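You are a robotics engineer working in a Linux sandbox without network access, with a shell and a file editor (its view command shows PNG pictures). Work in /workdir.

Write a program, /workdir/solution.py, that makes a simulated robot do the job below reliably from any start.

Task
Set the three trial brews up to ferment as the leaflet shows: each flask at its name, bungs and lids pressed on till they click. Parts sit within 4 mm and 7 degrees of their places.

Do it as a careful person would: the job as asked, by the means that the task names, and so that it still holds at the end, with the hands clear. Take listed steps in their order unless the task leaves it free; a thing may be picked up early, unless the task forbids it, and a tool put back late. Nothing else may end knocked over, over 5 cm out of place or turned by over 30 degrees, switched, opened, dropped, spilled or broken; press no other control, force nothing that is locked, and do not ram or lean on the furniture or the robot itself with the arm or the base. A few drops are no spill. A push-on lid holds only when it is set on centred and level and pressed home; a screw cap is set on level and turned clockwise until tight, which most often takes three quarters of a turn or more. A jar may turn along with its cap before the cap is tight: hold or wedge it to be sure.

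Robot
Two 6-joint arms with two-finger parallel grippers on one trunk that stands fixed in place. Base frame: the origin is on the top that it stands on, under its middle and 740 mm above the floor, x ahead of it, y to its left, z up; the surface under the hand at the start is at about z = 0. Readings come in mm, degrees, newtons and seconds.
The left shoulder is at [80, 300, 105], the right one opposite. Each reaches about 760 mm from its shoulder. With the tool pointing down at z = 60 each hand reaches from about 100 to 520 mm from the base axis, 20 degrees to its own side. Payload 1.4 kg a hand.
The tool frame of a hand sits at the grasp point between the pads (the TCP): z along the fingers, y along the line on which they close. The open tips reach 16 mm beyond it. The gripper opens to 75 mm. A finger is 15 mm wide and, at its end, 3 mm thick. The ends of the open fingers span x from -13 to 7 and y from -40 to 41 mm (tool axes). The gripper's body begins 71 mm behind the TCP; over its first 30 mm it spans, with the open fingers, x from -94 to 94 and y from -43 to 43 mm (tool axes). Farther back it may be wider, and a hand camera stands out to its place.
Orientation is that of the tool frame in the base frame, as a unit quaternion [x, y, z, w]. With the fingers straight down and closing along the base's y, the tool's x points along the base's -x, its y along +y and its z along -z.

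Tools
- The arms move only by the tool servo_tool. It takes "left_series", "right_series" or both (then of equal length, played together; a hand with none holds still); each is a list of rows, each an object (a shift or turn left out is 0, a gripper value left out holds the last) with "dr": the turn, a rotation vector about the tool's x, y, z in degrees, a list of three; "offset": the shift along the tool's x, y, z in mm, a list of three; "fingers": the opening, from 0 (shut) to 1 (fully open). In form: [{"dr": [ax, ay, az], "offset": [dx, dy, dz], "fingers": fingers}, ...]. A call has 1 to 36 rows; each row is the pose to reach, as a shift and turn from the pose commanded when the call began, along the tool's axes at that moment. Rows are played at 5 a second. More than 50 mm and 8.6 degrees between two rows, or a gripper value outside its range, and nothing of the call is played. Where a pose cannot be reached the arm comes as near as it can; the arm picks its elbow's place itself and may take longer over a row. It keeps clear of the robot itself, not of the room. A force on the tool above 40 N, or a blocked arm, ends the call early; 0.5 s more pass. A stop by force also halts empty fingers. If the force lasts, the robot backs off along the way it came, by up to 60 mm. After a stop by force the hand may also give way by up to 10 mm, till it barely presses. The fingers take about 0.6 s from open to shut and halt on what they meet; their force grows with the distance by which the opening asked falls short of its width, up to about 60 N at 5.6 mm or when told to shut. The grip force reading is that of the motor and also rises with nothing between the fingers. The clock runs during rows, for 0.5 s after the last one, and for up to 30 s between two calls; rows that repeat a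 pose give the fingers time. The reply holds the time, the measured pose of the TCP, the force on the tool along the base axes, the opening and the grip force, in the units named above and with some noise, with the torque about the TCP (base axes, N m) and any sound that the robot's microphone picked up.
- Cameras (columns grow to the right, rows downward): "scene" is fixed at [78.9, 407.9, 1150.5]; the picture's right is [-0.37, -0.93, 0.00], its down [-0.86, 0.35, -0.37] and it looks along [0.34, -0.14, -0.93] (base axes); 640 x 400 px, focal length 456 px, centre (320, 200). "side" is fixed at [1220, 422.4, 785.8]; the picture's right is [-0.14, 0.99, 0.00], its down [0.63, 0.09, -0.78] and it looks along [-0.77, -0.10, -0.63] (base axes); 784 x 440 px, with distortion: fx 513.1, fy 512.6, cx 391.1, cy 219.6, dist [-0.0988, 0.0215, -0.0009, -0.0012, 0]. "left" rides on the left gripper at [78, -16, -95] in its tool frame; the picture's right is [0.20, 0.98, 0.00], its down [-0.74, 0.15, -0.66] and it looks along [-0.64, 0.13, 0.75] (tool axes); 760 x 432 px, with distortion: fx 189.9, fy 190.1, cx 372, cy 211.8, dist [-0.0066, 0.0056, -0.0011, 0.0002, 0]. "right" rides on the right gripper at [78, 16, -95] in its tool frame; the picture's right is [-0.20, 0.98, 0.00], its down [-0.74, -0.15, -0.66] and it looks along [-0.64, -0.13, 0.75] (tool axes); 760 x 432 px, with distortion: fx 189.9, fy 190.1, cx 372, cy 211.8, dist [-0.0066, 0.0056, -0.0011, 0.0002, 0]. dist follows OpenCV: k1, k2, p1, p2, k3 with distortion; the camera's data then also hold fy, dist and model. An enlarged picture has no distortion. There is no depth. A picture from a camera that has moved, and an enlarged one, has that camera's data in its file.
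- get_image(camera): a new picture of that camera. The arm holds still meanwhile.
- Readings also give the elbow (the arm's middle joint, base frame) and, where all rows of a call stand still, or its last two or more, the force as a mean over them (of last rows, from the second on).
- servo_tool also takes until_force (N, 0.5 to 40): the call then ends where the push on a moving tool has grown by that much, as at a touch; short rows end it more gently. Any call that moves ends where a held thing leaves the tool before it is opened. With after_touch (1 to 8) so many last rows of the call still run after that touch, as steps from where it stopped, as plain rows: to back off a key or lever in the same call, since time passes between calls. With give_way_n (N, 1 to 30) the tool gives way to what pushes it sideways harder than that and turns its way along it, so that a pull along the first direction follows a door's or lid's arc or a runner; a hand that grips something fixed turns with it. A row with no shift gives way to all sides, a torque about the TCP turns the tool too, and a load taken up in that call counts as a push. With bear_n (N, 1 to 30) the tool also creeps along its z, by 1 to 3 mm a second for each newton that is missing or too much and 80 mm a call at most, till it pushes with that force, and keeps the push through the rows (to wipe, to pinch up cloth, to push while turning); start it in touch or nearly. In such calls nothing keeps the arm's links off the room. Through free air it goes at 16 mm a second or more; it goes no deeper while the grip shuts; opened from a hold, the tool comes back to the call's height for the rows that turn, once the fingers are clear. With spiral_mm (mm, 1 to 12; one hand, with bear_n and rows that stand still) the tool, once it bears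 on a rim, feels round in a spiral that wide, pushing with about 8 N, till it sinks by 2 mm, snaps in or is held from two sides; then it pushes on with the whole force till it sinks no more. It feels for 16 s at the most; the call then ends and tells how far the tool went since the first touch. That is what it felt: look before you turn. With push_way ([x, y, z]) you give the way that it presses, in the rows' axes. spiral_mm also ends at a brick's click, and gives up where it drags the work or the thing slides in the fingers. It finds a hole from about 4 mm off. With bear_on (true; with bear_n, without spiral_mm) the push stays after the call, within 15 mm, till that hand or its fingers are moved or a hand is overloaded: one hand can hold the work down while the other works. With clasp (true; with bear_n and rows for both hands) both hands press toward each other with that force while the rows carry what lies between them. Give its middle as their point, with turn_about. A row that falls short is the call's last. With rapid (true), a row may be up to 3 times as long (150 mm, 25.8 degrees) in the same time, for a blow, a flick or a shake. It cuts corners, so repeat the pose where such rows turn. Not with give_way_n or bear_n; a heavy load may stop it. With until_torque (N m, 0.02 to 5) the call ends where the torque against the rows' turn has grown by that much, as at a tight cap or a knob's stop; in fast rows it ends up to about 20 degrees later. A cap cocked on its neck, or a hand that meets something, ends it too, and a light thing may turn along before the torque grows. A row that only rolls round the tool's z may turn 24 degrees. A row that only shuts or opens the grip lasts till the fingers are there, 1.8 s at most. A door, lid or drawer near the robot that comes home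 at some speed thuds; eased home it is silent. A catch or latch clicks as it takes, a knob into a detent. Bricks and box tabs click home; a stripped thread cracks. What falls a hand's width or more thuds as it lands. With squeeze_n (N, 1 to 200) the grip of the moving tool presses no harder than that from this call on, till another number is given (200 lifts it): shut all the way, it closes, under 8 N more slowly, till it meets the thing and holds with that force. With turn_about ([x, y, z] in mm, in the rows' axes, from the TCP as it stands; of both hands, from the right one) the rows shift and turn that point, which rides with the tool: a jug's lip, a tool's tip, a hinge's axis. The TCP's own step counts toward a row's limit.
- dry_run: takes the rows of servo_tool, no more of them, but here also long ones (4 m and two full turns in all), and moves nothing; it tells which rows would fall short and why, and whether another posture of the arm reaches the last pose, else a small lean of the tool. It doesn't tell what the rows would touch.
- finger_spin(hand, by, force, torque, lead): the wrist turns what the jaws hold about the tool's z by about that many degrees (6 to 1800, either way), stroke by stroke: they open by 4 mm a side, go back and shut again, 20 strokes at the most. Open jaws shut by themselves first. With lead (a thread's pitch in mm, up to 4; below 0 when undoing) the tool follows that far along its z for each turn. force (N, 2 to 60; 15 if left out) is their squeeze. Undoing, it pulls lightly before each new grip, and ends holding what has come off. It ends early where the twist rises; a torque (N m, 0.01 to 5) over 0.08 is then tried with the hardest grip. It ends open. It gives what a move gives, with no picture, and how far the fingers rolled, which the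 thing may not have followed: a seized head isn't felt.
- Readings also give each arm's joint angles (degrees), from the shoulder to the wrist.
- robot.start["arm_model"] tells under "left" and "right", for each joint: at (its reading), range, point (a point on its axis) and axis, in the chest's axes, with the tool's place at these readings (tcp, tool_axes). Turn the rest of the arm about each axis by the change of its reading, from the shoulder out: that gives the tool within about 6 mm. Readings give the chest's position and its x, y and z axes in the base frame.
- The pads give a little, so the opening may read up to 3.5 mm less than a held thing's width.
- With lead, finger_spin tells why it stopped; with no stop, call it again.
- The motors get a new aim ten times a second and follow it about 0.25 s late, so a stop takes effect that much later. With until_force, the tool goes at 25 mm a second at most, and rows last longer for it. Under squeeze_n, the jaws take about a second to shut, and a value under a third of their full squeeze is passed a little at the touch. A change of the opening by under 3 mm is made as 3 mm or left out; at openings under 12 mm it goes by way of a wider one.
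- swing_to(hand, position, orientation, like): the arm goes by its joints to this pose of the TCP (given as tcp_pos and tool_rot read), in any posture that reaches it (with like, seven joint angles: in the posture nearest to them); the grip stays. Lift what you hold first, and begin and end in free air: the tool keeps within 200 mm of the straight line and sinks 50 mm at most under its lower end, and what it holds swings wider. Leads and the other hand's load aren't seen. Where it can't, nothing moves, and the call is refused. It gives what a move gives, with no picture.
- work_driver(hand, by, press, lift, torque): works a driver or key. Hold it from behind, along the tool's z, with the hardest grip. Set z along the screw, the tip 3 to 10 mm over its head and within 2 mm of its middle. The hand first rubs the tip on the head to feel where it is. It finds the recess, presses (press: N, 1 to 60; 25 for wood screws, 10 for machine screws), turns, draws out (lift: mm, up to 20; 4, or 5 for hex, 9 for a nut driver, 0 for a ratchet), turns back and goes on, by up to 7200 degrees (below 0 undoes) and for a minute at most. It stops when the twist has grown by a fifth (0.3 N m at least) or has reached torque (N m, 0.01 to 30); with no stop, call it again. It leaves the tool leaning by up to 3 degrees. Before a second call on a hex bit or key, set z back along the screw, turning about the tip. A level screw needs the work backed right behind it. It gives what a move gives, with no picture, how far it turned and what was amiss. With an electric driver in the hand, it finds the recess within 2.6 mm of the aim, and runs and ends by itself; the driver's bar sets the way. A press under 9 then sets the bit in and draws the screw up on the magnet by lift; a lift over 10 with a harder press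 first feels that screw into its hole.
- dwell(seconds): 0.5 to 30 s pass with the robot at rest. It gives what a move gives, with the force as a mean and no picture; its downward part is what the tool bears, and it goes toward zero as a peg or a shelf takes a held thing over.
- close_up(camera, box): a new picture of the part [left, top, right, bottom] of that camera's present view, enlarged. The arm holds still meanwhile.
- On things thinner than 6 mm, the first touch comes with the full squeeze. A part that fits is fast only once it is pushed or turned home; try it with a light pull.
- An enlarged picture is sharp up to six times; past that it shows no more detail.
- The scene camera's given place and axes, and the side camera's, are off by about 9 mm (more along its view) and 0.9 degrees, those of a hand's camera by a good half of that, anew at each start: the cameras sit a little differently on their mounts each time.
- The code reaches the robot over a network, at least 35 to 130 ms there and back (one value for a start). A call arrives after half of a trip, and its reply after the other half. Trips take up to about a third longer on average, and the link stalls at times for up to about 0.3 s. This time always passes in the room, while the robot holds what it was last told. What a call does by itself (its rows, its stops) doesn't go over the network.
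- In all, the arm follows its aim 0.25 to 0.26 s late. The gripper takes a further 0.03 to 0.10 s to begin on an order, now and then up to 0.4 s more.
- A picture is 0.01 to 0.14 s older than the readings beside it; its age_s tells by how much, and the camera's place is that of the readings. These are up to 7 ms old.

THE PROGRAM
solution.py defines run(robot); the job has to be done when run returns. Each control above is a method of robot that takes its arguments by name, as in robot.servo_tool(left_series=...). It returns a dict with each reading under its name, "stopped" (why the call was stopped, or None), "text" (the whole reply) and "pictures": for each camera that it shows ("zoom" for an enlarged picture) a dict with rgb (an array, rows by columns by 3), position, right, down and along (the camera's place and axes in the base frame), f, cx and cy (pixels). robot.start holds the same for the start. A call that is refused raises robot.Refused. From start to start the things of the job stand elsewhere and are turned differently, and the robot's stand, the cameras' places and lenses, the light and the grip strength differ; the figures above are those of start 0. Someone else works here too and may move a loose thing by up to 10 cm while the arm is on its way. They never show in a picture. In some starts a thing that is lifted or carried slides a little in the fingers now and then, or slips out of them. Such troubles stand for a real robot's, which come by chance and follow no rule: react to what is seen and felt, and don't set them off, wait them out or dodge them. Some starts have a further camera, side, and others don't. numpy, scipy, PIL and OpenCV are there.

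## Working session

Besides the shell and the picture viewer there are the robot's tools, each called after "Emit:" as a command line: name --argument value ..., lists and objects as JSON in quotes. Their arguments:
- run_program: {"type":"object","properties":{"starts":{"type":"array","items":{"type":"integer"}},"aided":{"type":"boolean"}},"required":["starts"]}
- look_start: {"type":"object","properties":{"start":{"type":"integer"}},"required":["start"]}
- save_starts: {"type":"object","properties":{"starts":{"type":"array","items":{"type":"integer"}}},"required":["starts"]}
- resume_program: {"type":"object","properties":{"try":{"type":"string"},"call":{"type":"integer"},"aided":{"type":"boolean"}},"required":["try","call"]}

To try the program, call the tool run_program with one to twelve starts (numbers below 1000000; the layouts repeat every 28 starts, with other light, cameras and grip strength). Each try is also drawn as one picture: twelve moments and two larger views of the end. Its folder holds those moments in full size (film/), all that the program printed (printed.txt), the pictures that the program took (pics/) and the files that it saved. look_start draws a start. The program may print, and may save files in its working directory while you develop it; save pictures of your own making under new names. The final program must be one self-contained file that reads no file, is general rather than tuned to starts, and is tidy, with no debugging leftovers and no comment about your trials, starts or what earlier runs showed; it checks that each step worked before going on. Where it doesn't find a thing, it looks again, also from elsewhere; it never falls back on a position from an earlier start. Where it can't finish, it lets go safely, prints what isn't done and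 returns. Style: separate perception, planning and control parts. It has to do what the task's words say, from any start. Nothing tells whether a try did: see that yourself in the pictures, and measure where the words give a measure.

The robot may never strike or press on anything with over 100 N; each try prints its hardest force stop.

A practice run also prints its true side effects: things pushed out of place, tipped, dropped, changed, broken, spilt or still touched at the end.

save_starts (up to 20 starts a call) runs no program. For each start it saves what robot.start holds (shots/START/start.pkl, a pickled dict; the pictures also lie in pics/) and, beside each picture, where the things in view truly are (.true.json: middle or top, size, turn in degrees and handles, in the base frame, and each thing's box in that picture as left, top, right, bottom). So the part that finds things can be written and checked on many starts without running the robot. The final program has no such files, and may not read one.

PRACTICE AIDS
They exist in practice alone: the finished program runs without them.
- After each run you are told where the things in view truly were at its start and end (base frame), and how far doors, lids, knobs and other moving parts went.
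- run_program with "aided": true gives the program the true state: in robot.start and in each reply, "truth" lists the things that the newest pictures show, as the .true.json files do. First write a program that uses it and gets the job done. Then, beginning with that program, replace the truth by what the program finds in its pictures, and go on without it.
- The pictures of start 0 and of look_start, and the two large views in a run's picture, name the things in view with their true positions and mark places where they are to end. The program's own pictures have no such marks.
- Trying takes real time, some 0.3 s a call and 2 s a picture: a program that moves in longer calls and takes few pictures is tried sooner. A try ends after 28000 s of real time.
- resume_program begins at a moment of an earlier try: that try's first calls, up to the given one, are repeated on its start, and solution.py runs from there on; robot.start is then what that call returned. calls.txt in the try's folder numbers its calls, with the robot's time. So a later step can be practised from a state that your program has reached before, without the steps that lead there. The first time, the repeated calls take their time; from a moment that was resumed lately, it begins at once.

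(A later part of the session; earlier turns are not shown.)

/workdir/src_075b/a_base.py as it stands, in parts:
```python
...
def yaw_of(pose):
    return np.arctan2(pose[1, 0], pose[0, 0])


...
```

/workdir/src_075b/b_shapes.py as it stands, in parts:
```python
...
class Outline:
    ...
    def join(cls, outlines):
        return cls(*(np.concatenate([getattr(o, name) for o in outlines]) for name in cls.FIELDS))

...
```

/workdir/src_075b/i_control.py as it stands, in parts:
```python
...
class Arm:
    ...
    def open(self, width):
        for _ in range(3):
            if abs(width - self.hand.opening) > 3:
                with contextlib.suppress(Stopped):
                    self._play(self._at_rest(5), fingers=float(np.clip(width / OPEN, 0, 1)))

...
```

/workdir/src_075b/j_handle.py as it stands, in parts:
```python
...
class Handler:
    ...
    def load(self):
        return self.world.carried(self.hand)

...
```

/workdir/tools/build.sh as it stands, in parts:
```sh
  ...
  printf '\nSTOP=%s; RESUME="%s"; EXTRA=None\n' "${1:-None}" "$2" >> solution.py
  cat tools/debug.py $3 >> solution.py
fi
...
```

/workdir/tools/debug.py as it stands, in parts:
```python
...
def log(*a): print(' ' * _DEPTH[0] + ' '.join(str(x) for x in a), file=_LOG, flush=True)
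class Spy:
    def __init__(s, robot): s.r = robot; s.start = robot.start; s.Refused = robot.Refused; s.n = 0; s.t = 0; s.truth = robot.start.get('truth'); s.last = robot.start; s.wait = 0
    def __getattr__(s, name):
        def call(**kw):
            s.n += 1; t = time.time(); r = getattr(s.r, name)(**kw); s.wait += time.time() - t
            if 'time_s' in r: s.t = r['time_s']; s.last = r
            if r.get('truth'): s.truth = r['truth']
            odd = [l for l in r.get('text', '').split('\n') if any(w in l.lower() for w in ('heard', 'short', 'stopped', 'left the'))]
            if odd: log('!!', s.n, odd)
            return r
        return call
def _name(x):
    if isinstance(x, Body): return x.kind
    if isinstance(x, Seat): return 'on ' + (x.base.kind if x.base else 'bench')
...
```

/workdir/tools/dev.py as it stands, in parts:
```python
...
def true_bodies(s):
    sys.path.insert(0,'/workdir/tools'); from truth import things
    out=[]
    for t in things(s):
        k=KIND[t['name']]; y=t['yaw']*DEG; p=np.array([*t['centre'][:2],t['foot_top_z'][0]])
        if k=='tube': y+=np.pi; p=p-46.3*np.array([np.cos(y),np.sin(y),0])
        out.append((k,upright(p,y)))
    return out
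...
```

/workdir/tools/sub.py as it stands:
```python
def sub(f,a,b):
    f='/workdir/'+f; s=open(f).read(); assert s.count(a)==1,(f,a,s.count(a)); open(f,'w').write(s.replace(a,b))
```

```bash
cd /workdir; python3 - <<'E'
exec(open('tools/sub.py').read())
sub('tools/debug.py',"""            if r.get('truth'): s.truth = r['truth']
""","""            if r.get('truth'):
                s.truth = r['truth']
                for t in s.truth:
                    if t['name'].endswith(('flask', 'jar', 'stand')) and (t['name'].endswith('stand') or 60 < t['centre'][2] < 90):
                        v = (*[round(c) for c in t['centre']], t['tilt'])
                        if _WAS.get(t['name']) != v: _WAS[t['name']] = v; log('T', s.n, t['name'][:6], *v)
""")
sub('tools/debug.py',"class Spy:","_WAS = {}\nclass Spy:")
E
tools/build.sh None /workdir/runs/075_start92/ck_661.pkl; cat src/d_world.py
```

```text
# ======================================================================================
# PERCEPTION: what is known about arms, cameras and things, and how well
# ======================================================================================

def spread(shift, angle_deg):
    """Six standard deviations of a pose; each argument is one number or three."""
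    return np.r_[np.broadcast_to(shift, 3), np.broadcast_to(angle_deg, 3) * DEG]


class Body:
    """A thing or a camera, with its pose in the axes of its parent (None is the base)."""

    def __init__(self, kind, local, parent=None):
        self.kind, self.local, self.parent = kind, local, parent
        self.shape = SHAPES.get(kind)
        self.block = None

    @property
    def pose(self):
        return self.local if self.parent is None else self.parent.pose @ self.local

    @property
    def held(self):
        return isinstance(self.parent, Hand)

    @property
    def root(self):
        """The thing at the bottom of the stack that it is in."""
        return self.parent.root if isinstance(self.parent, Body) else self

    @property
    def slack(self):
        """How far it may shift between two looks: it slides in a grip, on the bench, or wobbles in a seat."""
        if self.held:
            return spread(3, 5)
        return spread((3, 3, 0.1), (0.1, 0.1, 1)) if self.parent is None else spread((1.5, 1.5, 0.5), 1.5)

    @property
    def looks(self):
        """The shapes that it may have now: a rubber bung gives in a grip."""
        share = (self.parent.opening + 1.2) / self.shape.size if self.kind == "bung" and self.held else 1
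        return [self.shape] + [Squashed(self.shape, self.local[1, :3], max(share, 0.8))] * bool(share < 0.97)

    def hulls(self):
        pose = self.pose
        return [hull.moved(pose) for hull in self.shape.hulls]

    def jacobian(self, size):
        """How the errors in the filter move this body, in its own axes."""
        out = np.zeros((6, size))
        if self.parent is not None:
            out += adjoint(inverse(self.local)) @ self.parent.jacobian(size)
        out[:, self.block] += np.eye(6)
        return out

    def correct(self, step):
        self.local = self.local @ twist_to_frame(step)


class Hand:
    """Where a tool truly is. The arm's foot is a little off, and each joint departs from its reading
    by an offset, by flex and play that follow the motor's torque, and by a wobble."""

    DOUBT = np.array([[0.1, 1, 1, 3, 1.5, 1.5], [0.02, 0.02, 0.02, 0.3, 0.5, 0.5], [0.15, 0.12, 0.12, 0.25, 0.15, 0.15],
                      [0.06, 0.04, 0.04, 0.08, 0.1, 0.1]]) * DEG
    USUAL = np.array([[0] * 6, [-0.02, -0.02, -0.02, -0.3, -0.5, -0.5], [-0.14, -0.14, -0.14, -0.1, -0.05, -0.05],
                      [0] * 6]) * DEG
    shape = None

    def __init__(self, side):
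        self.side, self.kinematics = side, Kinematics(side)
        self.foot = Body("foot", frame(self.kinematics.base))
        self.errors = self.USUAL.copy()
        self.read, self.command = np.zeros(6), np.zeros(6)
        self.opening, self.home = OPEN, self.kinematics.base          # home: where the tool was at the start
        self.block = None

    def causes(self, read, lag):
        stiffness = self.kinematics.STIFFNESS
        torque = stiffness * lag - self.kinematics.gravity_torque(read)
        return np.array([np.ones(6), torque, np.tanh(torque / (0.1 * DEG * stiffness)), np.ones(6)])

    def departure(self, read, lag):
        """The true joint angles less the read ones, with the motors aiming lag ahead."""
        return (self.causes(read, lag) * self.errors).sum(0)

    @property
    def misplacement(self):
        return self.foot.pose @ frame(-self.kinematics.base)

    @property
    def posture(self):
        return self.read + self.departure(self.read, self.command - self.read)

    @property
    def pose(self):
        return self.misplacement @ self.kinematics.forward(self.posture)

    def posture_for(self, poses):
        return self.kinematics.inverse(inverse(self.misplacement) @ poses)

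    def room(self, postures):
        """How far the joints are from their limits, truly and as read."""
        return np.minimum(self.kinematics.room(postures), self.kinematics.room(postures - self.errors[0]))

    def balls(self, postures):
        balls = link_balls(self.kinematics, postures)
        balls[..., :3] = apply(self.misplacement, balls[..., :3])
        return balls

    def jacobian(self, size):
        posture = self.posture
        tool = self.kinematics.forward(posture)
        own_axes = np.kron(np.eye(2), tool[:3, :3].T) @ self.kinematics.jacobian(posture)
        out = adjoint(inverse(tool) @ frame(self.kinematics.base)) @ self.foot.jacobian(size)
        out[:, self.block] = np.hstack([own_axes * cause for cause in self.causes(self.read, self.command - self.read)])
        return out

    def correct(self, step):
        self.errors += step.reshape(self.errors.shape)


class World:
    """A Kalman filter over all bodies and hands."""

    def __init__(self):
        self.covariance = np.zeros((0, 0))
        self.members, self.things = [], []
        self.fence, self.berth = None, 0.0          # berth: a further margin that the robot wants round itself
        self.hands = {side: self.add(Hand(side), Hand.DOUBT.ravel()) for side in ("left", "right")}
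        for hand in self.hands.values():
            self.add(hand.foot, spread((12, 12, 6), (1, 1, 1.5)))

    def add(self, member, sigmas):
        size = len(self.covariance)
        member.block = slice(size, size + len(sigmas))
        self.covariance = np.pad(self.covariance, (0, len(sigmas)))
        self.members.append(member)
        self.loosen(member, sigmas)
        return member

    def all(self, *kinds):
        return [thing for thing in self.things if thing.kind in kinds]

    def one(self, kind):
        return self.all(kind)[0]

    def carried(self, hand):
        return next((thing for thing in self.things if thing.parent is hand), None)

    def loosen(self, member, sigmas):
        self.covariance[member.block, member.block] += np.diag(np.square(sigmas))

    def shake(self, hand):
        """The joints may have settled otherwise in their play."""
        self.loosen(hand, np.r_[np.zeros(18), np.full(6, 0.15 * DEG)])

    def reset(self, body, local, parent, sigmas):
        """Forgets where a body was."""
        body.local, body.parent = local, parent
        self.covariance[body.block, :] = self.covariance[:, body.block] = 0
        self.loosen(body, sigmas)

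    def relation(self, body, reference):
        """The body's pose in the axes of reference, and how the filter's errors move it."""
        size = len(self.covariance)
        if reference is None:
            return body.pose, body.jacobian(size)
        pose = inverse(reference.pose) @ body.pose
        return pose, body.jacobian(size) - adjoint(inverse(pose)) @ reference.jacobian(size)

    def doubt(self, body, reference):
        """The covariance of the body's pose relative to reference, in the body's axes."""
        jacobian = self.relation(body, reference)[1]
        return jacobian @ self.covariance @ jacobian.T

    def attach(self, body, parent):
        """From now on the body moves with parent."""
        change = np.eye(len(self.covariance))
        body.local, change[body.block] = self.relation(body, parent)
        body.parent = parent
        self.covariance = change @ self.covariance @ change.T

    def set_posture(self, hand, read):
        """Takes a new reading; the wobble is forgotten as far as the joints have moved."""
        travel = np.abs(read - hand.read)
        keep = np.exp(-(travel + 0.3 * travel.max()) / (5 * DEG))
        rows = np.arange(hand.block.stop - 6, hand.block.stop)
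        hand.read = read
        hand.errors[-1] *= keep
        self.covariance[rows, :] *= keep[:, None]
        self.covariance[:, rows] *= keep
        self.covariance[rows, rows] += (1 - keep ** 2) * Hand.DOUBT[-1] ** 2

    def observe(self, body, reference, pose, information, twist=np.zeros(6), limit=np.inf):
        """Takes in that the body lies at pose (moved by twist) in the axes of reference.

        Refuses, and gives False, if that is more than limit standard deviations from what is known.
        """
        values, vectors = np.linalg.eigh((information + information.T) / 2)
        whiten = (vectors * np.sqrt(np.maximum(values, 0))).T
        total = np.zeros(len(self.covariance))
        for turn_number in range(3):
            believed, jacobian = self.relation(body, reference)
            miss = whiten @ (twist - frame_to_twist(inverse(pose) @ believed))
            effect = whiten @ jacobian
            weight = np.linalg.inv(effect @ self.covariance @ effect.T + np.eye(6))
            if turn_number == 0 and miss @ weight @ miss > limit ** 2:
                return False
            gain = self.covariance @ effect.T @ weight
            step = gain @ (miss + effect @ total) - total
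            total += step
            for member in self.members:
                member.correct(step[member.block])
        self.covariance -= gain @ effect @ self.covariance
        self.covariance = (self.covariance + self.covariance.T) / 2
        return True

    def settle(self, thing, seat):
        """Takes in that a thing sits on a seat."""
        place = seat.pose if seat.base is None else inverse(seat.base.pose) @ seat.pose
        sigmas = spread((seat.play, seat.play, 0.3), (0.4, 0.4, 60))
        self.observe(thing, seat.base, upright(place[:3, 3], yaw_of(thing.local)), np.diag(sigmas ** -2))
```

Emit:
resume_program --try "runs/075_start92" --call 661 --aided true

```text
start 92: the program ran to its end; ended at 837 s after 67 calls; force stops 0; side effects: none; picture: runs/076_start92/film.png
truly, at the start (base frame, mm): flask stand middle [424.0, 247.0, 12.0], turned -144.0 degrees; cider flask middle [610.0, 432.0, 78.0], turned -139.0 degrees; plum wine flask middle [736.0, 349.0, 78.0], turned -131.0 degrees; ginger beer flask middle [717.0, 500.0, 78.0], turned -138.0 degrees; catch jar middle [615.0, 239.0, 58.0], turned -108.0 degrees; airlock cup middle [424.0, -19.0, 52.0], turned -142.0 degrees; airlock float middle [291.0, 34.0, 15.0], turned -166.0 degrees; airlock cup middle [369.0, -63.0, 52.0], turned -142.0 degrees; airlock float middle [254.0, 67.0, 15.0], turned -126.0 degrees; blow-off tube middle [340.0, -147.0, 88.0], turned 129.0 degrees; bored bung middle [235.0, 10.0, 14.0], turned -148.0 degrees; bored bung middle [206.0, -117.0, 14.0], turned -153.0 degrees; bored bung middle [131.0, -87.0, 14.0], turned -140.0 degrees; airlock lid middle [61.0, 79.0, 6.0], turned -167.0 degrees; airlock lid middle [140.0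, 24.0, 6.0], turned -168.0 degrees; airlock holder middle [365.0, -66.0, 35.0], turned -142.0 degrees
truly, at the end (base frame, mm): flask stand middle [424.0, 247.0, 12.0], turned -144.0 degrees; cider flask middle [545.0, 327.0, 86.0], turned -155.0 degrees; plum wine flask middle [457.0, 266.0, 86.0], turned -170.0 degrees; ginger beer flask middle [371.0, 205.0, 86.0], turned -156.0 degrees; catch jar middle [299.0, 153.0, 66.0], turned -137.0 degrees; airlock cup middle [458.0, 267.0, 195.0], turned -36.0 degrees; airlock float middle [458.0, 267.0, 203.0], turned -146.0 degrees; airlock cup middle [544.0, 327.0, 195.0], turned -66.0 degrees; airlock float middle [543.0, 327.0, 203.0], turned -114.0 degrees; blow-off tube middle [338.0, 181.0, 140.0], turned -144.0 degrees; bored bung middle [545.0, 327.0, 161.0], turned -65.0 degrees; bored bung middle [457.0, 266.0, 161.0], turned -80.0 degrees; bored bung middle [371.0, 205.0, 161.0], turned -66.0 degrees; airlock lid middle [544.0, 327.0, 235.0], turned -24.0 degrees; airlock lid middle [458.0, 267.0, 235.0], turned -102.0 degrees; airlock holder middle [364.0, -64.0, 35.0], turned -142.0 degrees
CI 0,0,0 b0,0,0 c1,0,0 f2,-1,0 l1,0,0 PL 2,-2,0 b2,-2,0 c1,-2,0 f1,-2,0 l1,-2,0 GI 3,-3,0 b3,-3,0 WA 1,-3,0 TUBE 0,-3,-2/t6
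own ci -1.1,0.5 pl 1.8,-1.2 gi -1.5,0.4 wa 1.7,-1.1
placed 14 calls 728 sim 837 real 847 wait 98 []
```

```bash
cd /workdir; grep -n " T \|^T " runs/076_start92/log.txt | head -30; grep -n "true" runs/075_start92/log.txt | cut -c1-150 | head -20; cat src/e_eyes.py
```

```text
5:  T 662 flask  424 247 12 0
6:  T 662 cider  545 327 86 0
7:  T 662 plum w 458 266 86 0
8:  T 662 ginger 371 205 86 0
9:  T 662 catch  299 152 66 0
58:   T 712 plum w 457 266 86 0
59:   T 712 catch  299 153 66 0
64:   T 716 plum w 458 266 86 0
69:   T 720 plum w 457 266 86 0
91:  true [('h jar', [299, 153, 66], -137, 0)]
138:  true [('flask', [375, 206, 86], -142, 0)]
185:  true [('stand', [424, 247, 12], -144, 0), ('flask', [458, 266, 86], -164, 0)]
239:  true [('flask', [546, 327, 86], -154, 0)]
300:  true [('flask', [371, 205, 86], -156, 0), (' bung', [371, 205, 161], -66, 0)]
372:  true [('stand', [424, 247, 12], -144, 0), ('flask', [457, 266, 86], -170, 0), (' bung', [457, 266, 161], -80, 0)]
430:  true [('flask', [545, 327, 86], -155, 0), (' bung', [545, 327, 161], -65, 0)]
478:  true [('stand', [424, 247, 12], -144, 0), ('flask', [457, 266, 86], -170, 0), ('k cup', [458, 267, 195], -36, 0), (' bung', [457, 266, 161], -80
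529:  true [('flask', [545, 327, 86], -155, 0), ('k cup', [545, 327, 195], -67, 0), (' bung', [545, 327, 161], -65, 0)]
566:  true [('stand', [424, 247, 12], -144, 0), ('flask', [457, 266, 86], -170, 0), ('k cup', [458, 267, 195], -36, 0), ('float', [457, 267, 203], -14
607:  true [('flask', [545, 327, 86], -155, 0), ('k cup', [545, 327, 195], -67, 0), ('float', [544, 328, 203], -114, 0), (' bung', [545, 327, 161], -6
663:  true [('stand', [424, 247, 12], -144, 0), ('flask', [458, 266, 86], -170, 0), ('k cup', [458, 267, 195], -36, 0), ('float', [458, 267, 203], -14
713:  true [('flask', [545, 327, 86], -155, 0), ('k cup', [544, 327, 195], -66, 0), ('float', [543, 327, 203], -114, 0), (' bung', [545, 327, 161], -6
787:  true [('h jar', [299, 152, 66], -137, 0)]
# ======================================================================================
# PERCEPTION: taking pictures and reading things from them
# ======================================================================================

class Camera(Body):
    """A fixed camera, or one that rides on a hand."""

    def __init__(self, name, data, hand):
        self.lens = Picture(data)
        self.balance = np.ones(3)
        carrier = np.eye(4) if hand is None else hand.kinematics.forward(hand.read)
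        super().__init__(name, inverse(carrier) @ self.lens.pose, hand)

    def sees(self, points):
        return self.lens.contains(apply(inverse(self.pose), points))

    def box_round(self, points, margin):
        """The part of the view that holds these points, with a margin in mm; None if it has none of them."""
        points = apply(inverse(self.pose), points)
        points = points[points[:, 2] > 15]
        if not self.lens.contains(points).any():
            return None
        pixels, pad = self.lens.project(points), margin * self.lens.focal / points[:, 2:]
        low, high = np.maximum((pixels - pad).min(0), 0), np.minimum((pixels + pad).max(0), self.lens.size)
        half = np.maximum(high - low, self.lens.size / 6) / 2
        middle = np.clip((low + high) / 2, half, self.lens.size - half)
        return [int(v) for v in (*(middle - half), *(middle + half))]


class Group:
    """Several bodies as one shape, in the axes of the first."""

    def __init__(self, bodies, hidden):
        self.bodies, self.hidden = bodies, hidden
        self.poses = [inverse(bodies[0].pose) @ body.pose for body in bodies]

    def outline(self, eye):
        parts = []
        for body, pose in zip(self.bodies, self.poses):
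            part = body.shape.outline(apply(inverse(pose), eye))
            part = part.pick(part.seen & ~self.hidden(body, apply(body.pose, part.points)))
            parts.append(Outline(apply(pose, part.points), part.tangents @ pose[:3, :3].T,
                                 part.inward @ pose[:3, :3].T, part.inner, part.outer, True))
        return Outline.join(parts)


class Eyes:
    """Takes pictures and feeds what they show into the world's filter."""

    GOOD = 0.42          # the share of a thing's edges that must be found
    # The same for a thing that is just where it is expected.
    ENOUGH = {"bung": 0.46, "float": 0.48, "lid": 0.35, "tube": 0.36, **dict.fromkeys(VESSELS, 0.32)}

    def __init__(self, link, world):
        self.link, self.world = link, world
        self.rng = np.random.default_rng(0)
        self.cameras = {}
        for name in link.start["pictures"]:
            hand, data = world.hands.get(name), link.call("get_image", camera=name)["pictures"][name]
            doubt = spread((3, 3, 6), 0.5) if hand else spread((6, 6, 12), 0.8)
            self.cameras[name] = world.add(Camera(name, data, hand), doubt)
        self.fixed = [camera for camera in self.cameras.values() if camera.parent is None]
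        self.overhead = min(self.fixed, key=lambda camera: camera.pose[2, 2])

    def take(self, camera, box=None):
        if box is None:
            data = self.link.call("get_image", camera=camera.kind)["pictures"][camera.kind]
        else:
            data = self.link.call("close_up", camera=camera.kind, box=box)["pictures"]["zoom"]
        return Picture(data, camera.balance)

    # ---------------------------------------------------------------- what hides what

    def robot_parts(self, camera):
        """The robot as hulls and balls, less what lies round this camera."""
        hulls, balls = list(MAST), []
        for hand in self.world.hands.values():
            pose = hand.pose
            hulls += [hull.moved(pose) for hull in finger_hulls(hand.opening) + [GRIPPER_BODY]]
            hulls += foot_hulls(hand.kinematics)
            balls.append(hand.balls(hand.posture))
            if camera.parent is not hand:
                own = camera_balls(hand.kinematics)
                balls.append(np.c_[apply(pose, own[:, :3]), own[:, 3]])
        return hulls, np.concatenate(balls)

    def hidden_test(self, camera, ignore=()):
        """A function that tells which points of a body the camera can't see for other things."""
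        eye = camera.pose[:3, 3]
        robot_hulls, balls = self.robot_parts(camera)
        things = {thing: thing.hulls() for thing in self.world.things if thing not in ignore}
        margin = 0.5 if camera.parent else 3.0

        def hidden(body, points):
            length = np.linalg.norm(points - eye, axis=1)
            rays = (points - eye) / length[:, None]
            along = np.clip(rays @ (balls[:, :3] - eye).T, 0, length[:, None])
            out = (np.linalg.norm(eye + along[..., None] * rays[:, None] - balls[:, :3], axis=2) < balls[:, 3]).any(1)
            for hull in robot_hulls:
                out |= hull.hides(points, eye, margin)
            floor = points[:, 2].min(initial=eye[2]) + 2.5
            for thing, hulls in things.items():
                touching = body is not None and (thing is body.parent or thing.parent is body)
                for hull in hulls:
                    if thing is not body and hull.corners[:, 2].max() > floor:
                        out |= hull.hides(points, eye, -0.3 if touching else 1.0)
            return out

        return hidden

    def in_view(self, camera, body, ignore=()):
        """The share of a body's edges that the camera would see now."""
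        outline = body.shape.outline(apply(inverse(body.pose), camera.pose[:3, 3]))
        points = apply(body.pose, outline.points[outline.seen])
        return np.mean(camera.sees(points) & ~self.hidden_test(camera, ignore)(body, points)) if len(points) else 0

    # ---------------------------------------------------------------- measuring

    def sight(self, camera, picture, body, shape=None, slack=spread(0.4, 0.4)):
        """Fits a body to a picture, without believing it yet."""
        expected, _ = self.world.relation(body, camera)
        covariance = self.world.doubt(body, camera) + np.diag(slack ** 2)
        test, pose = self.hidden_test(camera), camera.pose

        def hidden(points):
            return np.zeros(len(points), bool) if shape else test(body, apply(pose, points))

        fits = [EdgeFit(picture, looks, expected, covariance, hidden, self.rng).best()
                for looks in ([shape] if shape else body.looks)]
        return max(filter(None, fits), key=lambda fit: fit.quality, default=None)

    def believe(self, camera, body, sighting, floor=None):
        """Takes a sighting in, with the errors that a picture has beyond its noise."""
        middle = np.zeros(3) if body.shape is None else body.shape.middle
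        ray = apply(inverse(sighting.pose), np.zeros(3)) - middle
        errors = np.diag((spread(0.15, 0.35) if floor is None else floor) ** 2)
        errors[:3, :3] += np.outer(ray, ray) * 0.003 ** 2
        about_middle = adjoint(frame(middle))
        errors = about_middle @ errors @ about_middle.T
        information = np.linalg.solve(np.eye(6) + sighting.information @ errors, sighting.information)
        return self.world.observe(body, camera, sighting.pose, information, sighting.twist, limit=6.5)

    def measure(self, camera, picture, body):
        """Measures a body where it is thought to be, if it shows plainly."""
        sighting = self.sight(camera, picture, body)
        return sighting is not None and sighting.quality > 0.5 and self.believe(camera, body, sighting)

    def track(self, camera, picture, body):
        """Measures a body that may have shifted a little since it was last seen."""
        near = self.sight(camera, picture, body)
        far = self.sight(camera, picture, body, slack=np.maximum(body.slack, spread(2.5, 1)))
        known, enough = near.quality if near else 0, self.ENOUGH.get(body.kind, self.GOOD)
        best = far.quality if far else 0
        if body.held and body.parent is camera.parent and known < min(max(best - 0.08, 0.45), 0.6):
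            if self._find_slid(camera, body, max(known + 0.08, best + 0.04, enough, self.GOOD)):
                return True
        if known > max(enough, best - 0.08) and self.believe(camera, body, near):
            return True
        if best < max(enough, self.GOOD):
            return False
        self.world.loosen(body, body.slack)
        if camera.parent is not None and not body.held:
            self.world.shake(camera.parent)
        return self.believe(camera, body, far)

    def _find_slid(self, camera, body, least):
        """Looks whether a held thing has slid down between the pads, or swung about the line on which they close."""
        was, tool = body.local, body.parent.pose
        guesses = [frame(-depth * tool[2, :3] * (1, 0, 1), turn(1, angle * DEG)) @ was
                   for depth in (0, 8, 16, 24) for angle in (-14, 0, 14)]
        corners = np.concatenate([apply(tool @ guess, body.shape.corners) for guess in guesses])
        picture, fits = self.close_up(camera, [body], corners), []
        for body.local in guesses:
            fits.append(self.sight(camera, picture, body, slack=spread(3, 5)))
        body.local, best = was, max(filter(None, fits), key=lambda fit: fit.quality, default=None)
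        if best is None or best.quality < least:
            return False
        self.world.reset(body, camera.local @ best.pose, body.parent, body.slack)
        return self.believe(camera, body, best)

    def close_up(self, camera, bodies, points=None):
        """A picture that just holds these bodies, or these points on them."""
        if points is None:
            points = np.concatenate([apply(body.pose, body.shape.corners) for body in bodies])
        doubt = max(np.sqrt(np.diag(self.world.doubt(body, camera))[:3].max()) for body in bodies)
        box = camera.box_round(points, 5 + 2.5 * doubt)
        return None if box is None else self.take(camera, box)

    def look(self, camera, bodies):
        """Measures in one close-up those of the bodies that are in view; gives those that were seen."""
        bodies = [body for body in bodies if self.in_view(camera, body) > 0.15]
        picture = self.close_up(camera, bodies) if bodies else None
        return [body for body in bodies if picture is not None and self.track(camera, picture, body)]

    def look_round(self, camera, picture):
        """Measures the things that stand in the camera's whole view, which calibrates it and its arm."""
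        eye = camera.pose[:3, 3]
        near = [thing for thing in self.world.things if thing.kind != "leaflet" and not thing.held
                and thing.shape.size / np.linalg.norm(apply(thing.pose, thing.shape.middle) - eye) > 0.1
                and self.in_view(camera, thing) > 0.3]
        near.sort(key=lambda thing: -thing.shape.size)
        if near and np.diag(self.world.doubt(near[0], camera))[3:].max() > DEG ** 2:
            sighting = self.sight(camera, picture, near[0], Group(near, self.hidden_test(camera)))
            if sighting is None or sighting.quality < 0.35:
                return []
            self.believe(camera, near[0], sighting, spread(3, 0.7))
        return [thing for thing in near if self.measure(camera, picture, thing)]

    def sees_float(self, camera, cup):
        """Whether a float shows in a cup's mouth; None if the camera can't look in."""
        if not self.look(camera, [cup]):
            return None
        eye, top = apply(inverse(cup.pose), camera.pose[:3, 3]), FLOAT_SEAT[2] + SHAPES["float"].height
        points = np.vstack([ring(2, top), ring(5, top)])
        at_rim = points + (eye - points) * (cup.shape.height - top) / (eye[2] - top)
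        points = apply(cup.pose, points[np.hypot(at_rim[:, 0], at_rim[:, 1]) < 12])
        lids = [thing for thing in self.world.things if thing.parent is cup]
        points = points[~self.hidden_test(camera, lids)(cup, points)]
        if len(points) < 5:
            return None
        picture = self.close_up(camera, [cup])
        colours = picture.colours(picture.project(apply(inverse(camera.pose), points))[None])
        return bool(likeness(colours, MATERIAL_INDEX["yellow"]).mean() > 0.4)

    # ---------------------------------------------------------------- setting the cameras up

    def balance_colours(self, camera, picture):
        """Takes out the camera's colour cast, judging by the bench between the robot's feet and ahead."""
        points = self.rng.uniform((60, -350, 0), (560, 500, 0), (4000, 3))
        points = points[camera.sees(points)]
        points = points[~self.hidden_test(camera)(None, points)] if self.world.things else points
        if len(points) < 50:
            return
        colours = picture.colours(picture.project(apply(inverse(camera.pose), points))[None])[0]
        bench = np.array(MATERIALS["table"][0], float)
        miss = np.linalg.norm(chroma(colours) - chroma(bench), axis=1)
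        colour = np.median(colours[miss <= np.percentile(miss, 40)], axis=0)
        for _ in range(3):
            colour = np.median(colours[np.linalg.norm(chroma(colours) - chroma(colour), axis=1) < 0.04], axis=0)
        gain = bench / colour
        camera.balance = camera.balance * np.clip(gain / gain.mean(), 0.75, 1.33)

    def find_fingers(self, camera):
        """Measures how a hand camera sits, from the open fingers in its picture."""
        hand, shape = camera.parent, open_fingers_shape()
        picture = self.take(camera, camera.box_round(apply(hand.pose, shape.corners), 10))
        expected, _ = self.world.relation(hand, camera)
        sighting = EdgeFit(picture, shape, expected, self.world.doubt(hand, camera),
                           lambda points: np.zeros(len(points), bool), self.rng).best()
        return sighting is not None and sighting.quality > 0.55 and self.believe(camera, hand, sighting, spread(0.5, 0.8))
```

```bash
cd /workdir; ls shots | tr '\n' ' '; python3 - <<'E'
import json,glob,numpy as np
for s in range(28):
    f=glob.glob(f'shots/{s}/pics/*scene.true.json')+glob.glob(f'shots/{s}/*scene.true.json')
    if not f: print(s,'none'); continue
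    T={}
    for g in glob.glob(f'shots/{s}/**/*.true.json',recursive=True):
        d=json.load(open(g)); d=d if isinstance(d,list) else d.get('things',d)
        for t in d:
            if t['name'].endswith('flask') or 'jar' in t['name'] or 'stand' in t['name']: T[t['name']]=t['centre']
    print(s,' '.join(f"{k[:3]} {v[0]:.0f},{v[1]:.0f} r{np.hypot(v[0]-80,v[1]-300):.0f}" for k,v in T.items()))
E
```

```text
0 1 10 11 12 13 14 15 16 17 18 19 2 20 21 22 23 24 25 26 27 3 4 5 6 7 8 9 0 fla 441,209 r372 cid 576,471 r525 plu 725,341 r646 gin 659,579 r643 cat 628,212 r555
1 fla 235,326 r157 cid 120,626 r328 plu 316,729 r490 gin 162,760 r467 cat 264,616 r366
2 fla 392,202 r327 cid 569,505 r530 plu 618,350 r540 gin 792,460 r730 cat 689,287 r609
3 fla 403,304 r323 cid 598,512 r560 plu 778,423 r709 gin 702,560 r674 cat 603,233 r527
4 fla 422,279 r343 cid 503,597 r517 plu 802,369 r725 gin 646,568 r626 cat 688,423 r620
5 fla 396,206 r330 cid 571,471 r520 plu 724,412 r654 gin 651,568 r631 cat 584,229 r509
6 fla 388,223 r317 cid 570,479 r522 plu 762,350 r684 gin 743,484 r688 cat 633,215 r559
7 fla 423,269 r344 cid 617,469 r563 plu 785,401 r712 gin 745,582 r722 cat 675,251 r597
8 fla 424,247 r348 cid 610,432 r546 plu 736,349 r658 gin 717,500 r668 cat 615,239 r538
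9 fla 451,250 r374 cid 589,533 r560 plu 784,385 r709 gin 732,520 r688 cat 652,429 r586
10 fla 447,267 r368 cid 602,536 r573 plu 788,448 r723 gin 706,610 r699 cat 681,297 r601
11 fla 275,284 r196 cid 136,544 r250 plu 495,612 r519 gin 242,733 r462 cat 403,401 r338
12 fla 428,236 r354 cid 642,435 r578 plu 763,335 r684 gin 758,487 r703 cat 559,199 r490
13 fla 430,235 r356 cid 606,445 r546 plu 742,345 r664 gin 707,526 r666 cat 615,213 r542
14 fla 431,266 r353 cid 484,526 r463 plu 620,511 r580 gin 793,542 r753 cat 682,307 r602
15 fla 417,231 r344 cid 592,467 r539 plu 789,339 r710 gin 719,538 r682 cat 671,258 r592
16 fla 436,269 r357 cid 591,538 r564 plu 746,494 r694 gin 672,656 r691 cat 597,251 r519
17 fla 443,260 r365 cid 671,480 r618 plu 822,337 r743 gin 706,590 r690 cat 693,275 r614
18 fla 426,295 r346 cid 544,593 r549 plu 702,459 r642 gin 672,621 r673 cat 708,335 r629
19 fla 413,319 r334 cid 611,535 r581 plu 735,504 r686 gin 599,665 r634 cat 634,226 r559
20 fla 434,287 r354 cid 655,473 r600 plu 802,350 r724 gin 562,566 r551 cat 712,397 r639
21 fla 408,217 r338 cid 444,459 r397 plu 719,386 r645 gin 612,507 r571 cat 643,275 r564
22 fla 432,242 r357 cid 566,483 r519 plu 772,435 r705 gin 644,563 r622 cat 635,410 r566
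23 fla 385,221 r315 cid 518,526 r493 plu 610,370 r535 gin 653,561 r630 cat 705,316 r625
24 fla 391,263 r313 cid 553,492 r510 plu 720,439 r655 gin 688,553 r659 cat 601,181 r534
25 fla 423,226 r351 cid 422,422 r363 plu 704,391 r631 gin 601,556 r580 cat 649,278 r569
26 fla 447,273 r368 cid 584,537 r557 plu 755,383 r680 gin 731,552 r698 cat 599,244 r522
27 fla 436,89 r414 cid 712,81 r669 plu 805,-77 r817 gin 800,194 r728 cat 573,-113 r643
```

```bash
cd /workdir; cat src/a_base.py; cat tools/dev.py | cut -c1-200
```

```text
"""Sets up the three trial brews as the leaflet shows.

Parts of this file:
  MODEL       frames, the arm's kinematics and the shapes of the things
  PERCEPTION  finding things in pictures, and a filter that calibrates arm and cameras from them
  PLANNING    grips and collision-free ways
  CONTROL     moving the soft arm exactly, and pressing with it
  TASK        the leaflet's steps, each checked before the next

Lengths are in mm and angles in radians, unless a name says otherwise.
"""
import contextlib
import copy
import itertools
import re

import cv2
import numpy as np
from scipy.ndimage import gaussian_filter1d
from scipy.sparse.csgraph import dijkstra
from scipy.spatial import ConvexHull, KDTree
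from scipy.spatial.transform import Rotation

DEG = np.pi / 180
UP = np.array([0.0, 0.0, 1.0])


class Failure(Exception):
    """A step that can't be done as things stand."""


class Link:
    """The robot, with its refusals turned into failures and a count of the clicks that it heard."""

    def __init__(self, robot):
        self.robot, self.start, self.clicks = robot, robot.start, 0

    def call(self, control, **arguments):
        try:
            reply = getattr(self.robot, control)(**arguments)
        except self.robot.Refused as refusal:
            raise Failure(f"{control} was refused: {refusal}") from None
        self.clicks += bool(re.search("heard:.*(snap|click)", reply["text"]))
        return reply


# ======================================================================================
# MODEL: frames
# ======================================================================================

def unit(v):
    return v / np.maximum(np.linalg.norm(v, axis=-1, keepdims=True), 1e-9)


def wrap(angle):
    return (angle + np.pi) % (2 * np.pi) - np.pi


def turn(axis, angle):
    """Rotation matrices about x, y or z (axis 0, 1, 2), for any shape of angle."""
    c, s = np.cos(angle), np.sin(angle)
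    i, j = (axis + 1) % 3, (axis + 2) % 3
    out = np.zeros(np.shape(angle) + (3, 3))
    out[..., axis, axis] = 1
    out[..., i, i] = out[..., j, j] = c
    out[..., j, i] = s
    out[..., i, j] = -s
    return out


def frame(position=(0, 0, 0), rotation=np.eye(3)):
    out = np.zeros(np.broadcast_shapes(np.shape(position)[:-1], rotation.shape[:-2]) + (4, 4))
    out[..., :3, :3], out[..., :3, 3], out[..., 3, 3] = rotation, position, 1
    return out


def upright(position, yaw=0.0):
    return frame(position, turn(2, yaw))


def inverse(pose):
    return frame(-pose[:3, :3].T @ pose[:3, 3], pose[:3, :3].T)


def apply(pose, points):
    return np.asarray(points, float) @ pose[:3, :3].T + pose[:3, 3]


def shifted(pose, shift):
    return frame(pose[..., :3, 3] + shift, pose[..., :3, :3])


def twist_to_frame(twist):
    return frame(twist[:3], cv2.Rodrigues(np.array(twist[3:], float))[0])


def frame_to_twist(pose):
    return np.r_[pose[:3, 3], Rotation.from_matrix(pose[:3, :3]).as_rotvec()]


def yaw_of(pose):
    return np.arctan2(pose[1, 0], pose[0, 0])


def tilt_of(pose):
    return np.arccos(np.clip(pose[2, 2], -1, 1))


def cross_matrix(v):
    return np.array([[0, -v[2], v[1]], [v[2], 0, -v[0]], [-v[1], v[0], 0]])


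def adjoint(pose):
    """Carries a small twist from the axes of pose into those of its parent."""
    out = np.zeros((6, 6))
    out[:3, :3] = out[3:, 3:] = pose[:3, :3]
    out[:3, 3:] = cross_matrix(pose[:3, 3]) @ pose[:3, :3]
    return out


# ======================================================================================
# MODEL: the arm
# ======================================================================================

TOOL_DOWN = np.diag([-1.0, 1.0, -1.0])


def tool_rotation(heading, pitch, bank=0.0):
    """A tool that leans from straight down by pitch towards heading, its closing line off level by bank."""
    return turn(2, heading) @ turn(0, bank) @ turn(1, -np.asarray(pitch)) @ TOOL_DOWN


def tool_angles(tool):
    """Heading, pitch and bank, for any batch of tool poses."""
    return (np.arctan2(-tool[..., 0, 1], tool[..., 1, 1]), np.arctan2(-tool[..., 2, 0], -tool[..., 2, 2]),
            np.arcsin(np.clip(tool[..., 2, 1], -1, 1)))


class Kinematics:
    """One arm. Joints are counted from the posture with the upper arm up and the tool down."""

    AXES = (2, 1, 1, 1, 0, 2)
    LINKS = np.array([[20, 0, 105], [0, 0, 264], [245, 0, 60], [0, 0, -74], [0, 0, 0], [-44, 0, -166.3]])
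    MASSES = ((1, (0, 0, 132), 1.47), (2, (122, 0, 54), 0.98), (3, (0, 0, -50), 0.47),
              (4, (0, 0, -10), 0.4), (5, (0, 0, -70), 0.7))
    STIFFNESS = np.array([80.0, 80, 80, 10, 10, 10])                 # N m per radian
    # How far a moving joint stops short: without load, and for each N m of its motor.
    FRICTION = np.array([[0.25, 0.12, 0.1, 0.1, 0.32, 0.4], [0.05, 0.067, 0.065, 0.28, 0.28, 0.28]]) * DEG

    def __init__(self, side):
        self.side = side
        self.sign = 1 if side == "left" else -1
        self.base = np.array([60.0, 300 * self.sign, 0])
        self.low = np.array([-160.5 - 12.5 * self.sign, -88, -88, -178, -88, -118]) * DEG
        self.high = np.array([160.5 - 12.5 * self.sign, 118, 85, -2, 88, 118]) * DEG

    def from_reading(self, angles):
        a, s = angles, self.sign
        return np.array([-s * a[0], a[1], a[3] - 90, a[4] - 90, s * (a[5] - 90), s * a[6]]) * DEG

    def to_reading(self, q):
        q, s = np.degrees(q).tolist(), self.sign
        return [-s * q[0], q[1], 0.0, q[2] + 90, q[3] + 90, s * q[4] + 90, s * q[5]]

    def links(self, q):
        """Origins and rotations of the six links, and the TCP, for any batch of postures."""
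        q = np.asarray(q, float)
        origin, rotation = np.broadcast_to(self.base, q.shape[:-1] + (3,)), np.eye(3)
        origins, rotations = [], []
        for j, axis in enumerate(self.AXES):
            rotation = rotation @ turn(axis, q[..., j])
            origins.append(origin)
            rotations.append(rotation)
            origin = origin + rotation @ self.LINKS[j]
        return np.stack(origins, -2), np.stack(rotations, -3), origin

    def forward(self, q):
        _, rotations, tcp = self.links(q)
        return frame(tcp, rotations[..., 5, :, :] @ TOOL_DOWN)

    def jacobian(self, q):
        """The TCP's shift and turn in base axes for each joint."""
        origins, rotations, tcp = self.links(q)
        axes = rotations[np.arange(6), :, self.AXES]
        return np.vstack([np.cross(axes, tcp - origins).T, axes.T])

    def lag_for(self, q, force):
        """How far the motors must aim ahead for the TCP to exert a force."""
        return 1e-3 * self.jacobian(q)[:3].T @ force / self.STIFFNESS

    def friction(self, q, lag):
        return self.FRICTION[0] + self.FRICTION[1] * np.abs(self.STIFFNESS * lag - self.gravity_torque(q))

    def gravity_torque(self, q):
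        origins, rotations, _ = self.links(q)
        axes = rotations[np.arange(6), :, self.AXES]
        torque = np.zeros(6)
        for link, centre, mass in self.MASSES:
            arms = origins[link] + rotations[link] @ centre - origins[:link + 1]
            torque[:link + 1] -= 9.81e-3 * mass * (axes[:link + 1] * np.cross(arms, UP)).sum(1)
        return torque

    def inverse(self, pose):
        """Elbow-up postures for any batch of poses; NaN where the pose is too far."""
        flange = pose[..., :3, :3] @ TOOL_DOWN
        wrist = pose[..., :3, 3] - flange @ self.LINKS[5] - self.base
        bearing = np.arctan2(wrist[..., 1], wrist[..., 0])
        rest = turn(2, -bearing) @ flange
        pitch = np.arctan2(rest[..., 0, 2], rest[..., 2, 2])
        swing = np.arcsin(np.clip(-rest[..., 1, 2], -1, 1))
        roll = np.arctan2(rest[..., 1, 0], rest[..., 1, 1])
        upper, fore, drop = self.LINKS[1, 2], np.linalg.norm(self.LINKS[2]), -self.LINKS[3, 2]
        out = np.hypot(wrist[..., 0], wrist[..., 1]) - self.LINKS[0, 0] + drop * np.sin(pitch)
        height = wrist[..., 2] - self.LINKS[0, 2] + drop * np.cos(pitch)
        cosine = (out ** 2 + height ** 2 - upper ** 2 - fore ** 2) / (2 * upper * fore)
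        bend = np.arccos(np.where(np.abs(cosine) <= 1, cosine, np.nan))
        shoulder = np.arctan2(out, height) - np.arctan2(fore * np.sin(bend), upper + fore * np.cos(bend))
        elbow = bend - np.arctan2(self.LINKS[2, 0], self.LINKS[2, 2])
        return np.stack([bearing, shoulder, elbow, pitch - shoulder - elbow, swing, roll], -1)

    def room(self, q):
        """How far the nearest joint is from its limit, or the arm from full stretch; below 0 if beyond."""
        slack = (q[..., 2] + np.arctan2(self.LINKS[2, 0], self.LINKS[2, 2]) - 10 * DEG) / 2.5
        return np.nan_to_num(np.minimum(np.minimum(q - self.low, self.high - q).min(-1), slack), nan=-1.0)


import sys,json,pickle,glob,time
exec(''.join(open(f).read() for f in sorted(glob.glob('/workdir/src/[a-y]_*.py'))))
np.set_printoptions(precision=2,suppress=True,linewidth=180)
def load(path):
    d=json.load(open(path[:-4]+'.json')); d['rgb']=cv2.imread(path)[:,:,::-1].copy(); return d
def draw(pic,items,scale=1,img=None):
    if img is None: img=cv2.resize(np.clip(pic.rgb,0,255).astype(np.uint8),None,fx=scale,fy=scale,interpolation=cv2.INTER_CUBIC)
    for shape,pose,col in items:
        if getattr(shape,'pieces',1):
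            o=shape.outline(inverse(pose)[:3,3]); P=apply(pose,o.points[o.seen])
        else: P=apply(pose,shape.corners)
        P=P[pic.contains(P)]
        for u in (pic.project(P)+.5)*scale-.5: cv2.circle(img,(int(u[0]*16),int(u[1]*16)),16 if getattr(shape,'pieces',1) else 64,col,-1,cv2.LINE_AA,4)
    return img
def grid(imgs,cols,path,w=None):
    if w: imgs=[cv2.resize(i,(w,int(i.shape[0]*w/i.shape[1])),interpolation=cv2.INTER_AREA) for i in imgs]
    H=max(i.shape[0] for i in imgs);W=max(i.shape[1] for i in imgs);rows=(len(imgs)+cols-1)//cols
    s=np.zeros((H*rows,W*cols,3),np.uint8)
    for k,i in enumerate(imgs): s[k//cols*H:k//cols*H+i.shape[0],k%cols*W:k%cols*W+i.shape[1]]=i
    cv2.imwrite(path,s[:,:,::-1])
KIND={'flask stand':'stand','cider flask':'cider','plum wine flask':'plum','ginger beer flask':'ginger','catch jar':'water','airlock cup':'cup','airlock float':'float','bored bung':'bung','airlock lid
def true_bodies(s):
    sys.path.insert(0,'/workdir/tools'); from truth import things
    out=[]
    for t in things(s):
        k=KIND[t['name']]; y=t['yaw']*DEG; p=np.array([*t['centre'][:2],t['foot_top_z'][0]])
        if k=='tube': y+=np.pi; p=p-46.3*np.array([np.cos(y),np.sin(y),0])
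        out.append((k,upright(p,y)))
    return out
class _U(pickle.Unpickler):
    def persistent_load(s, p): return None if p in ('robot','none') else SHAPES[p[6:]] if p[:6] == 'shape:' else globals()[p[6:]]
def checkpoint(path): return _U(open(path,'rb')).load()
def picture_at(run, job, side='left', which=-1):
    cam=job.eyes.cameras[side]; want=(cam.parent.kinematics.forward(cam.parent.read)@cam.local)[:3,3]
    fs=[f for f in sorted(glob.glob(run+'/pics/*zoom.json')) if np.linalg.norm(json.load(open(f))['position']-want)<.4]
    return Picture(load(fs[which][:-5]+'.png'),cam.balance), fs
def pic_of(run,n,job,side='left'):
    """the first close-up of the hand camera after move n"""
    k=Kinematics(side); cam=job.eyes.cameras[side]; m=[m for m in pickle.load(open(f'{run}/moves.pkl','rb')) if m['n']<=n and m['side']==side][-1]
    J={f:json.load(open(f))['position'] for f in sorted(glob.glob(f'{run}/pics/*zoom.json'))}; want=(k.forward(m['read'])@cam.local)[:3,3]
    f=min(J,key=lambda f:np.linalg.norm(J[f]-want)); return Picture(load(f[:-5]+'.png'),cam.balance),m,f
def pic_files(run):
    """call number -> json file of its picture (whole tries only)"""
    calls=[int(l.split()[0]) for l in open(run+'/calls.txt') if l.split()[-1] in ('get_image','close_up')]
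    fs=sorted((f for f in glob.glob(run+'/pics/*.json') if 'true' not in f and int(f.split('/')[-1].split('_')[0])>0),key=lambda f:int(f.split('/')[-1].split('_')[0]))
    return dict(zip(calls,fs))
def pic_at(run,n,balance=np.ones(3)): return Picture(load(pic_files(run)[n][:-5]+'.png'),balance)
```

```bash
cd /workdir; ls shots/27 shots/27/pics; ls runs | grep -E "start(27|55|83)$"; python3 - <<'E'
exec(open('tools/dev.py').read())
for k,p in true_bodies(27): print(k,p[:3,3].round(),round(np.degrees(yaw_of(p))))
E
grep -n "def link_balls" -B12 -A40 src/b_shapes.py | head -120
```

```text
shots/27:
pics
start.pkl

shots/27/pics:
000_left.json
000_left.png
000_left.true.json
000_right.json
000_right.png
000_right.true.json
000_scene.json
000_scene.png
000_scene.true.json
000_side.json
000_side.png
000_side.true.json
005_start27
stand [436.  89.   0.] -175
cider [712.  81.   0.] -152
plum [805. -77.   0.] 171
ginger [800. 194.   0.] -152
water [ 573. -113.    0.] -173
cup [ 299. -122.   10.] 166
float [326. 210.   0.] -175
cup [ 231. -106.   10.] 166
float [221. 216.   0.] -146
tube [158. -88.   4.] -104
bung [165.  20.   0.] 170
bung [101.  37.   0.] 177
bung [ 45. -77.   0.] -173
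lid [187.  85.   0.] -173
lid [-12. 200.   0.] -150
leaflet [ 551. -296.    0.] 175
365-
366-
367-def finger_hulls(opening):
368-    return [hull.moved(frame((0, s * opening / 2, 0))) for s, hull in FINGER_HULLS]
369-
370-
371-def camera_balls(kinematics):
372-    """The hand camera and its stick in tool axes, as x, y, z and radius."""
373-    y = -18 * kinematics.sign
374-    return np.array([(86, y, -105, 18)] + [(x, y * (x + 44) / 130, -118 + 0.15 * x, 9) for x in (10, 25, 40, 55, 70)])
375-
376-
377:def link_balls(kinematics, q):
378-    """The arm's links as x, y, z and radius, for any batch of postures."""
379-    origins, rotations, _ = kinematics.links(q)
380-    links, centres, radii = (np.array(column) for column in zip(*LINK_BALLS))
381-    centres = origins[..., links, :] + np.einsum("...nij,nj->...ni", rotations[..., links, :, :], centres)
382-    return np.concatenate([centres, np.broadcast_to(radii[:, None], centres.shape[:-1] + (1,))], -1)
383-
384-
385-def foot_hulls(kinematics):
386-    """The plate and the column that an arm stands on."""
387-    x, y, _ = kinematics.base
388-    return [box_hull((x - 38, y - 100, 0), (x + 38, y + 100, 8)), round_hull([(52, 0), (60, 140)], (x, y))]
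389-
390-
391-def keep_out(kinematics):
392-    """The room round an arm's foot that the robot won't let a hand's camera or the middle of a finger into."""
393-    x, y, _ = kinematics.base
394-    return [box_hull((x - 48, y - 114, 0), (x + 48, y + 114, 54)), round_hull([(69, 0), (69, 114)], (x, y))]
395-
```

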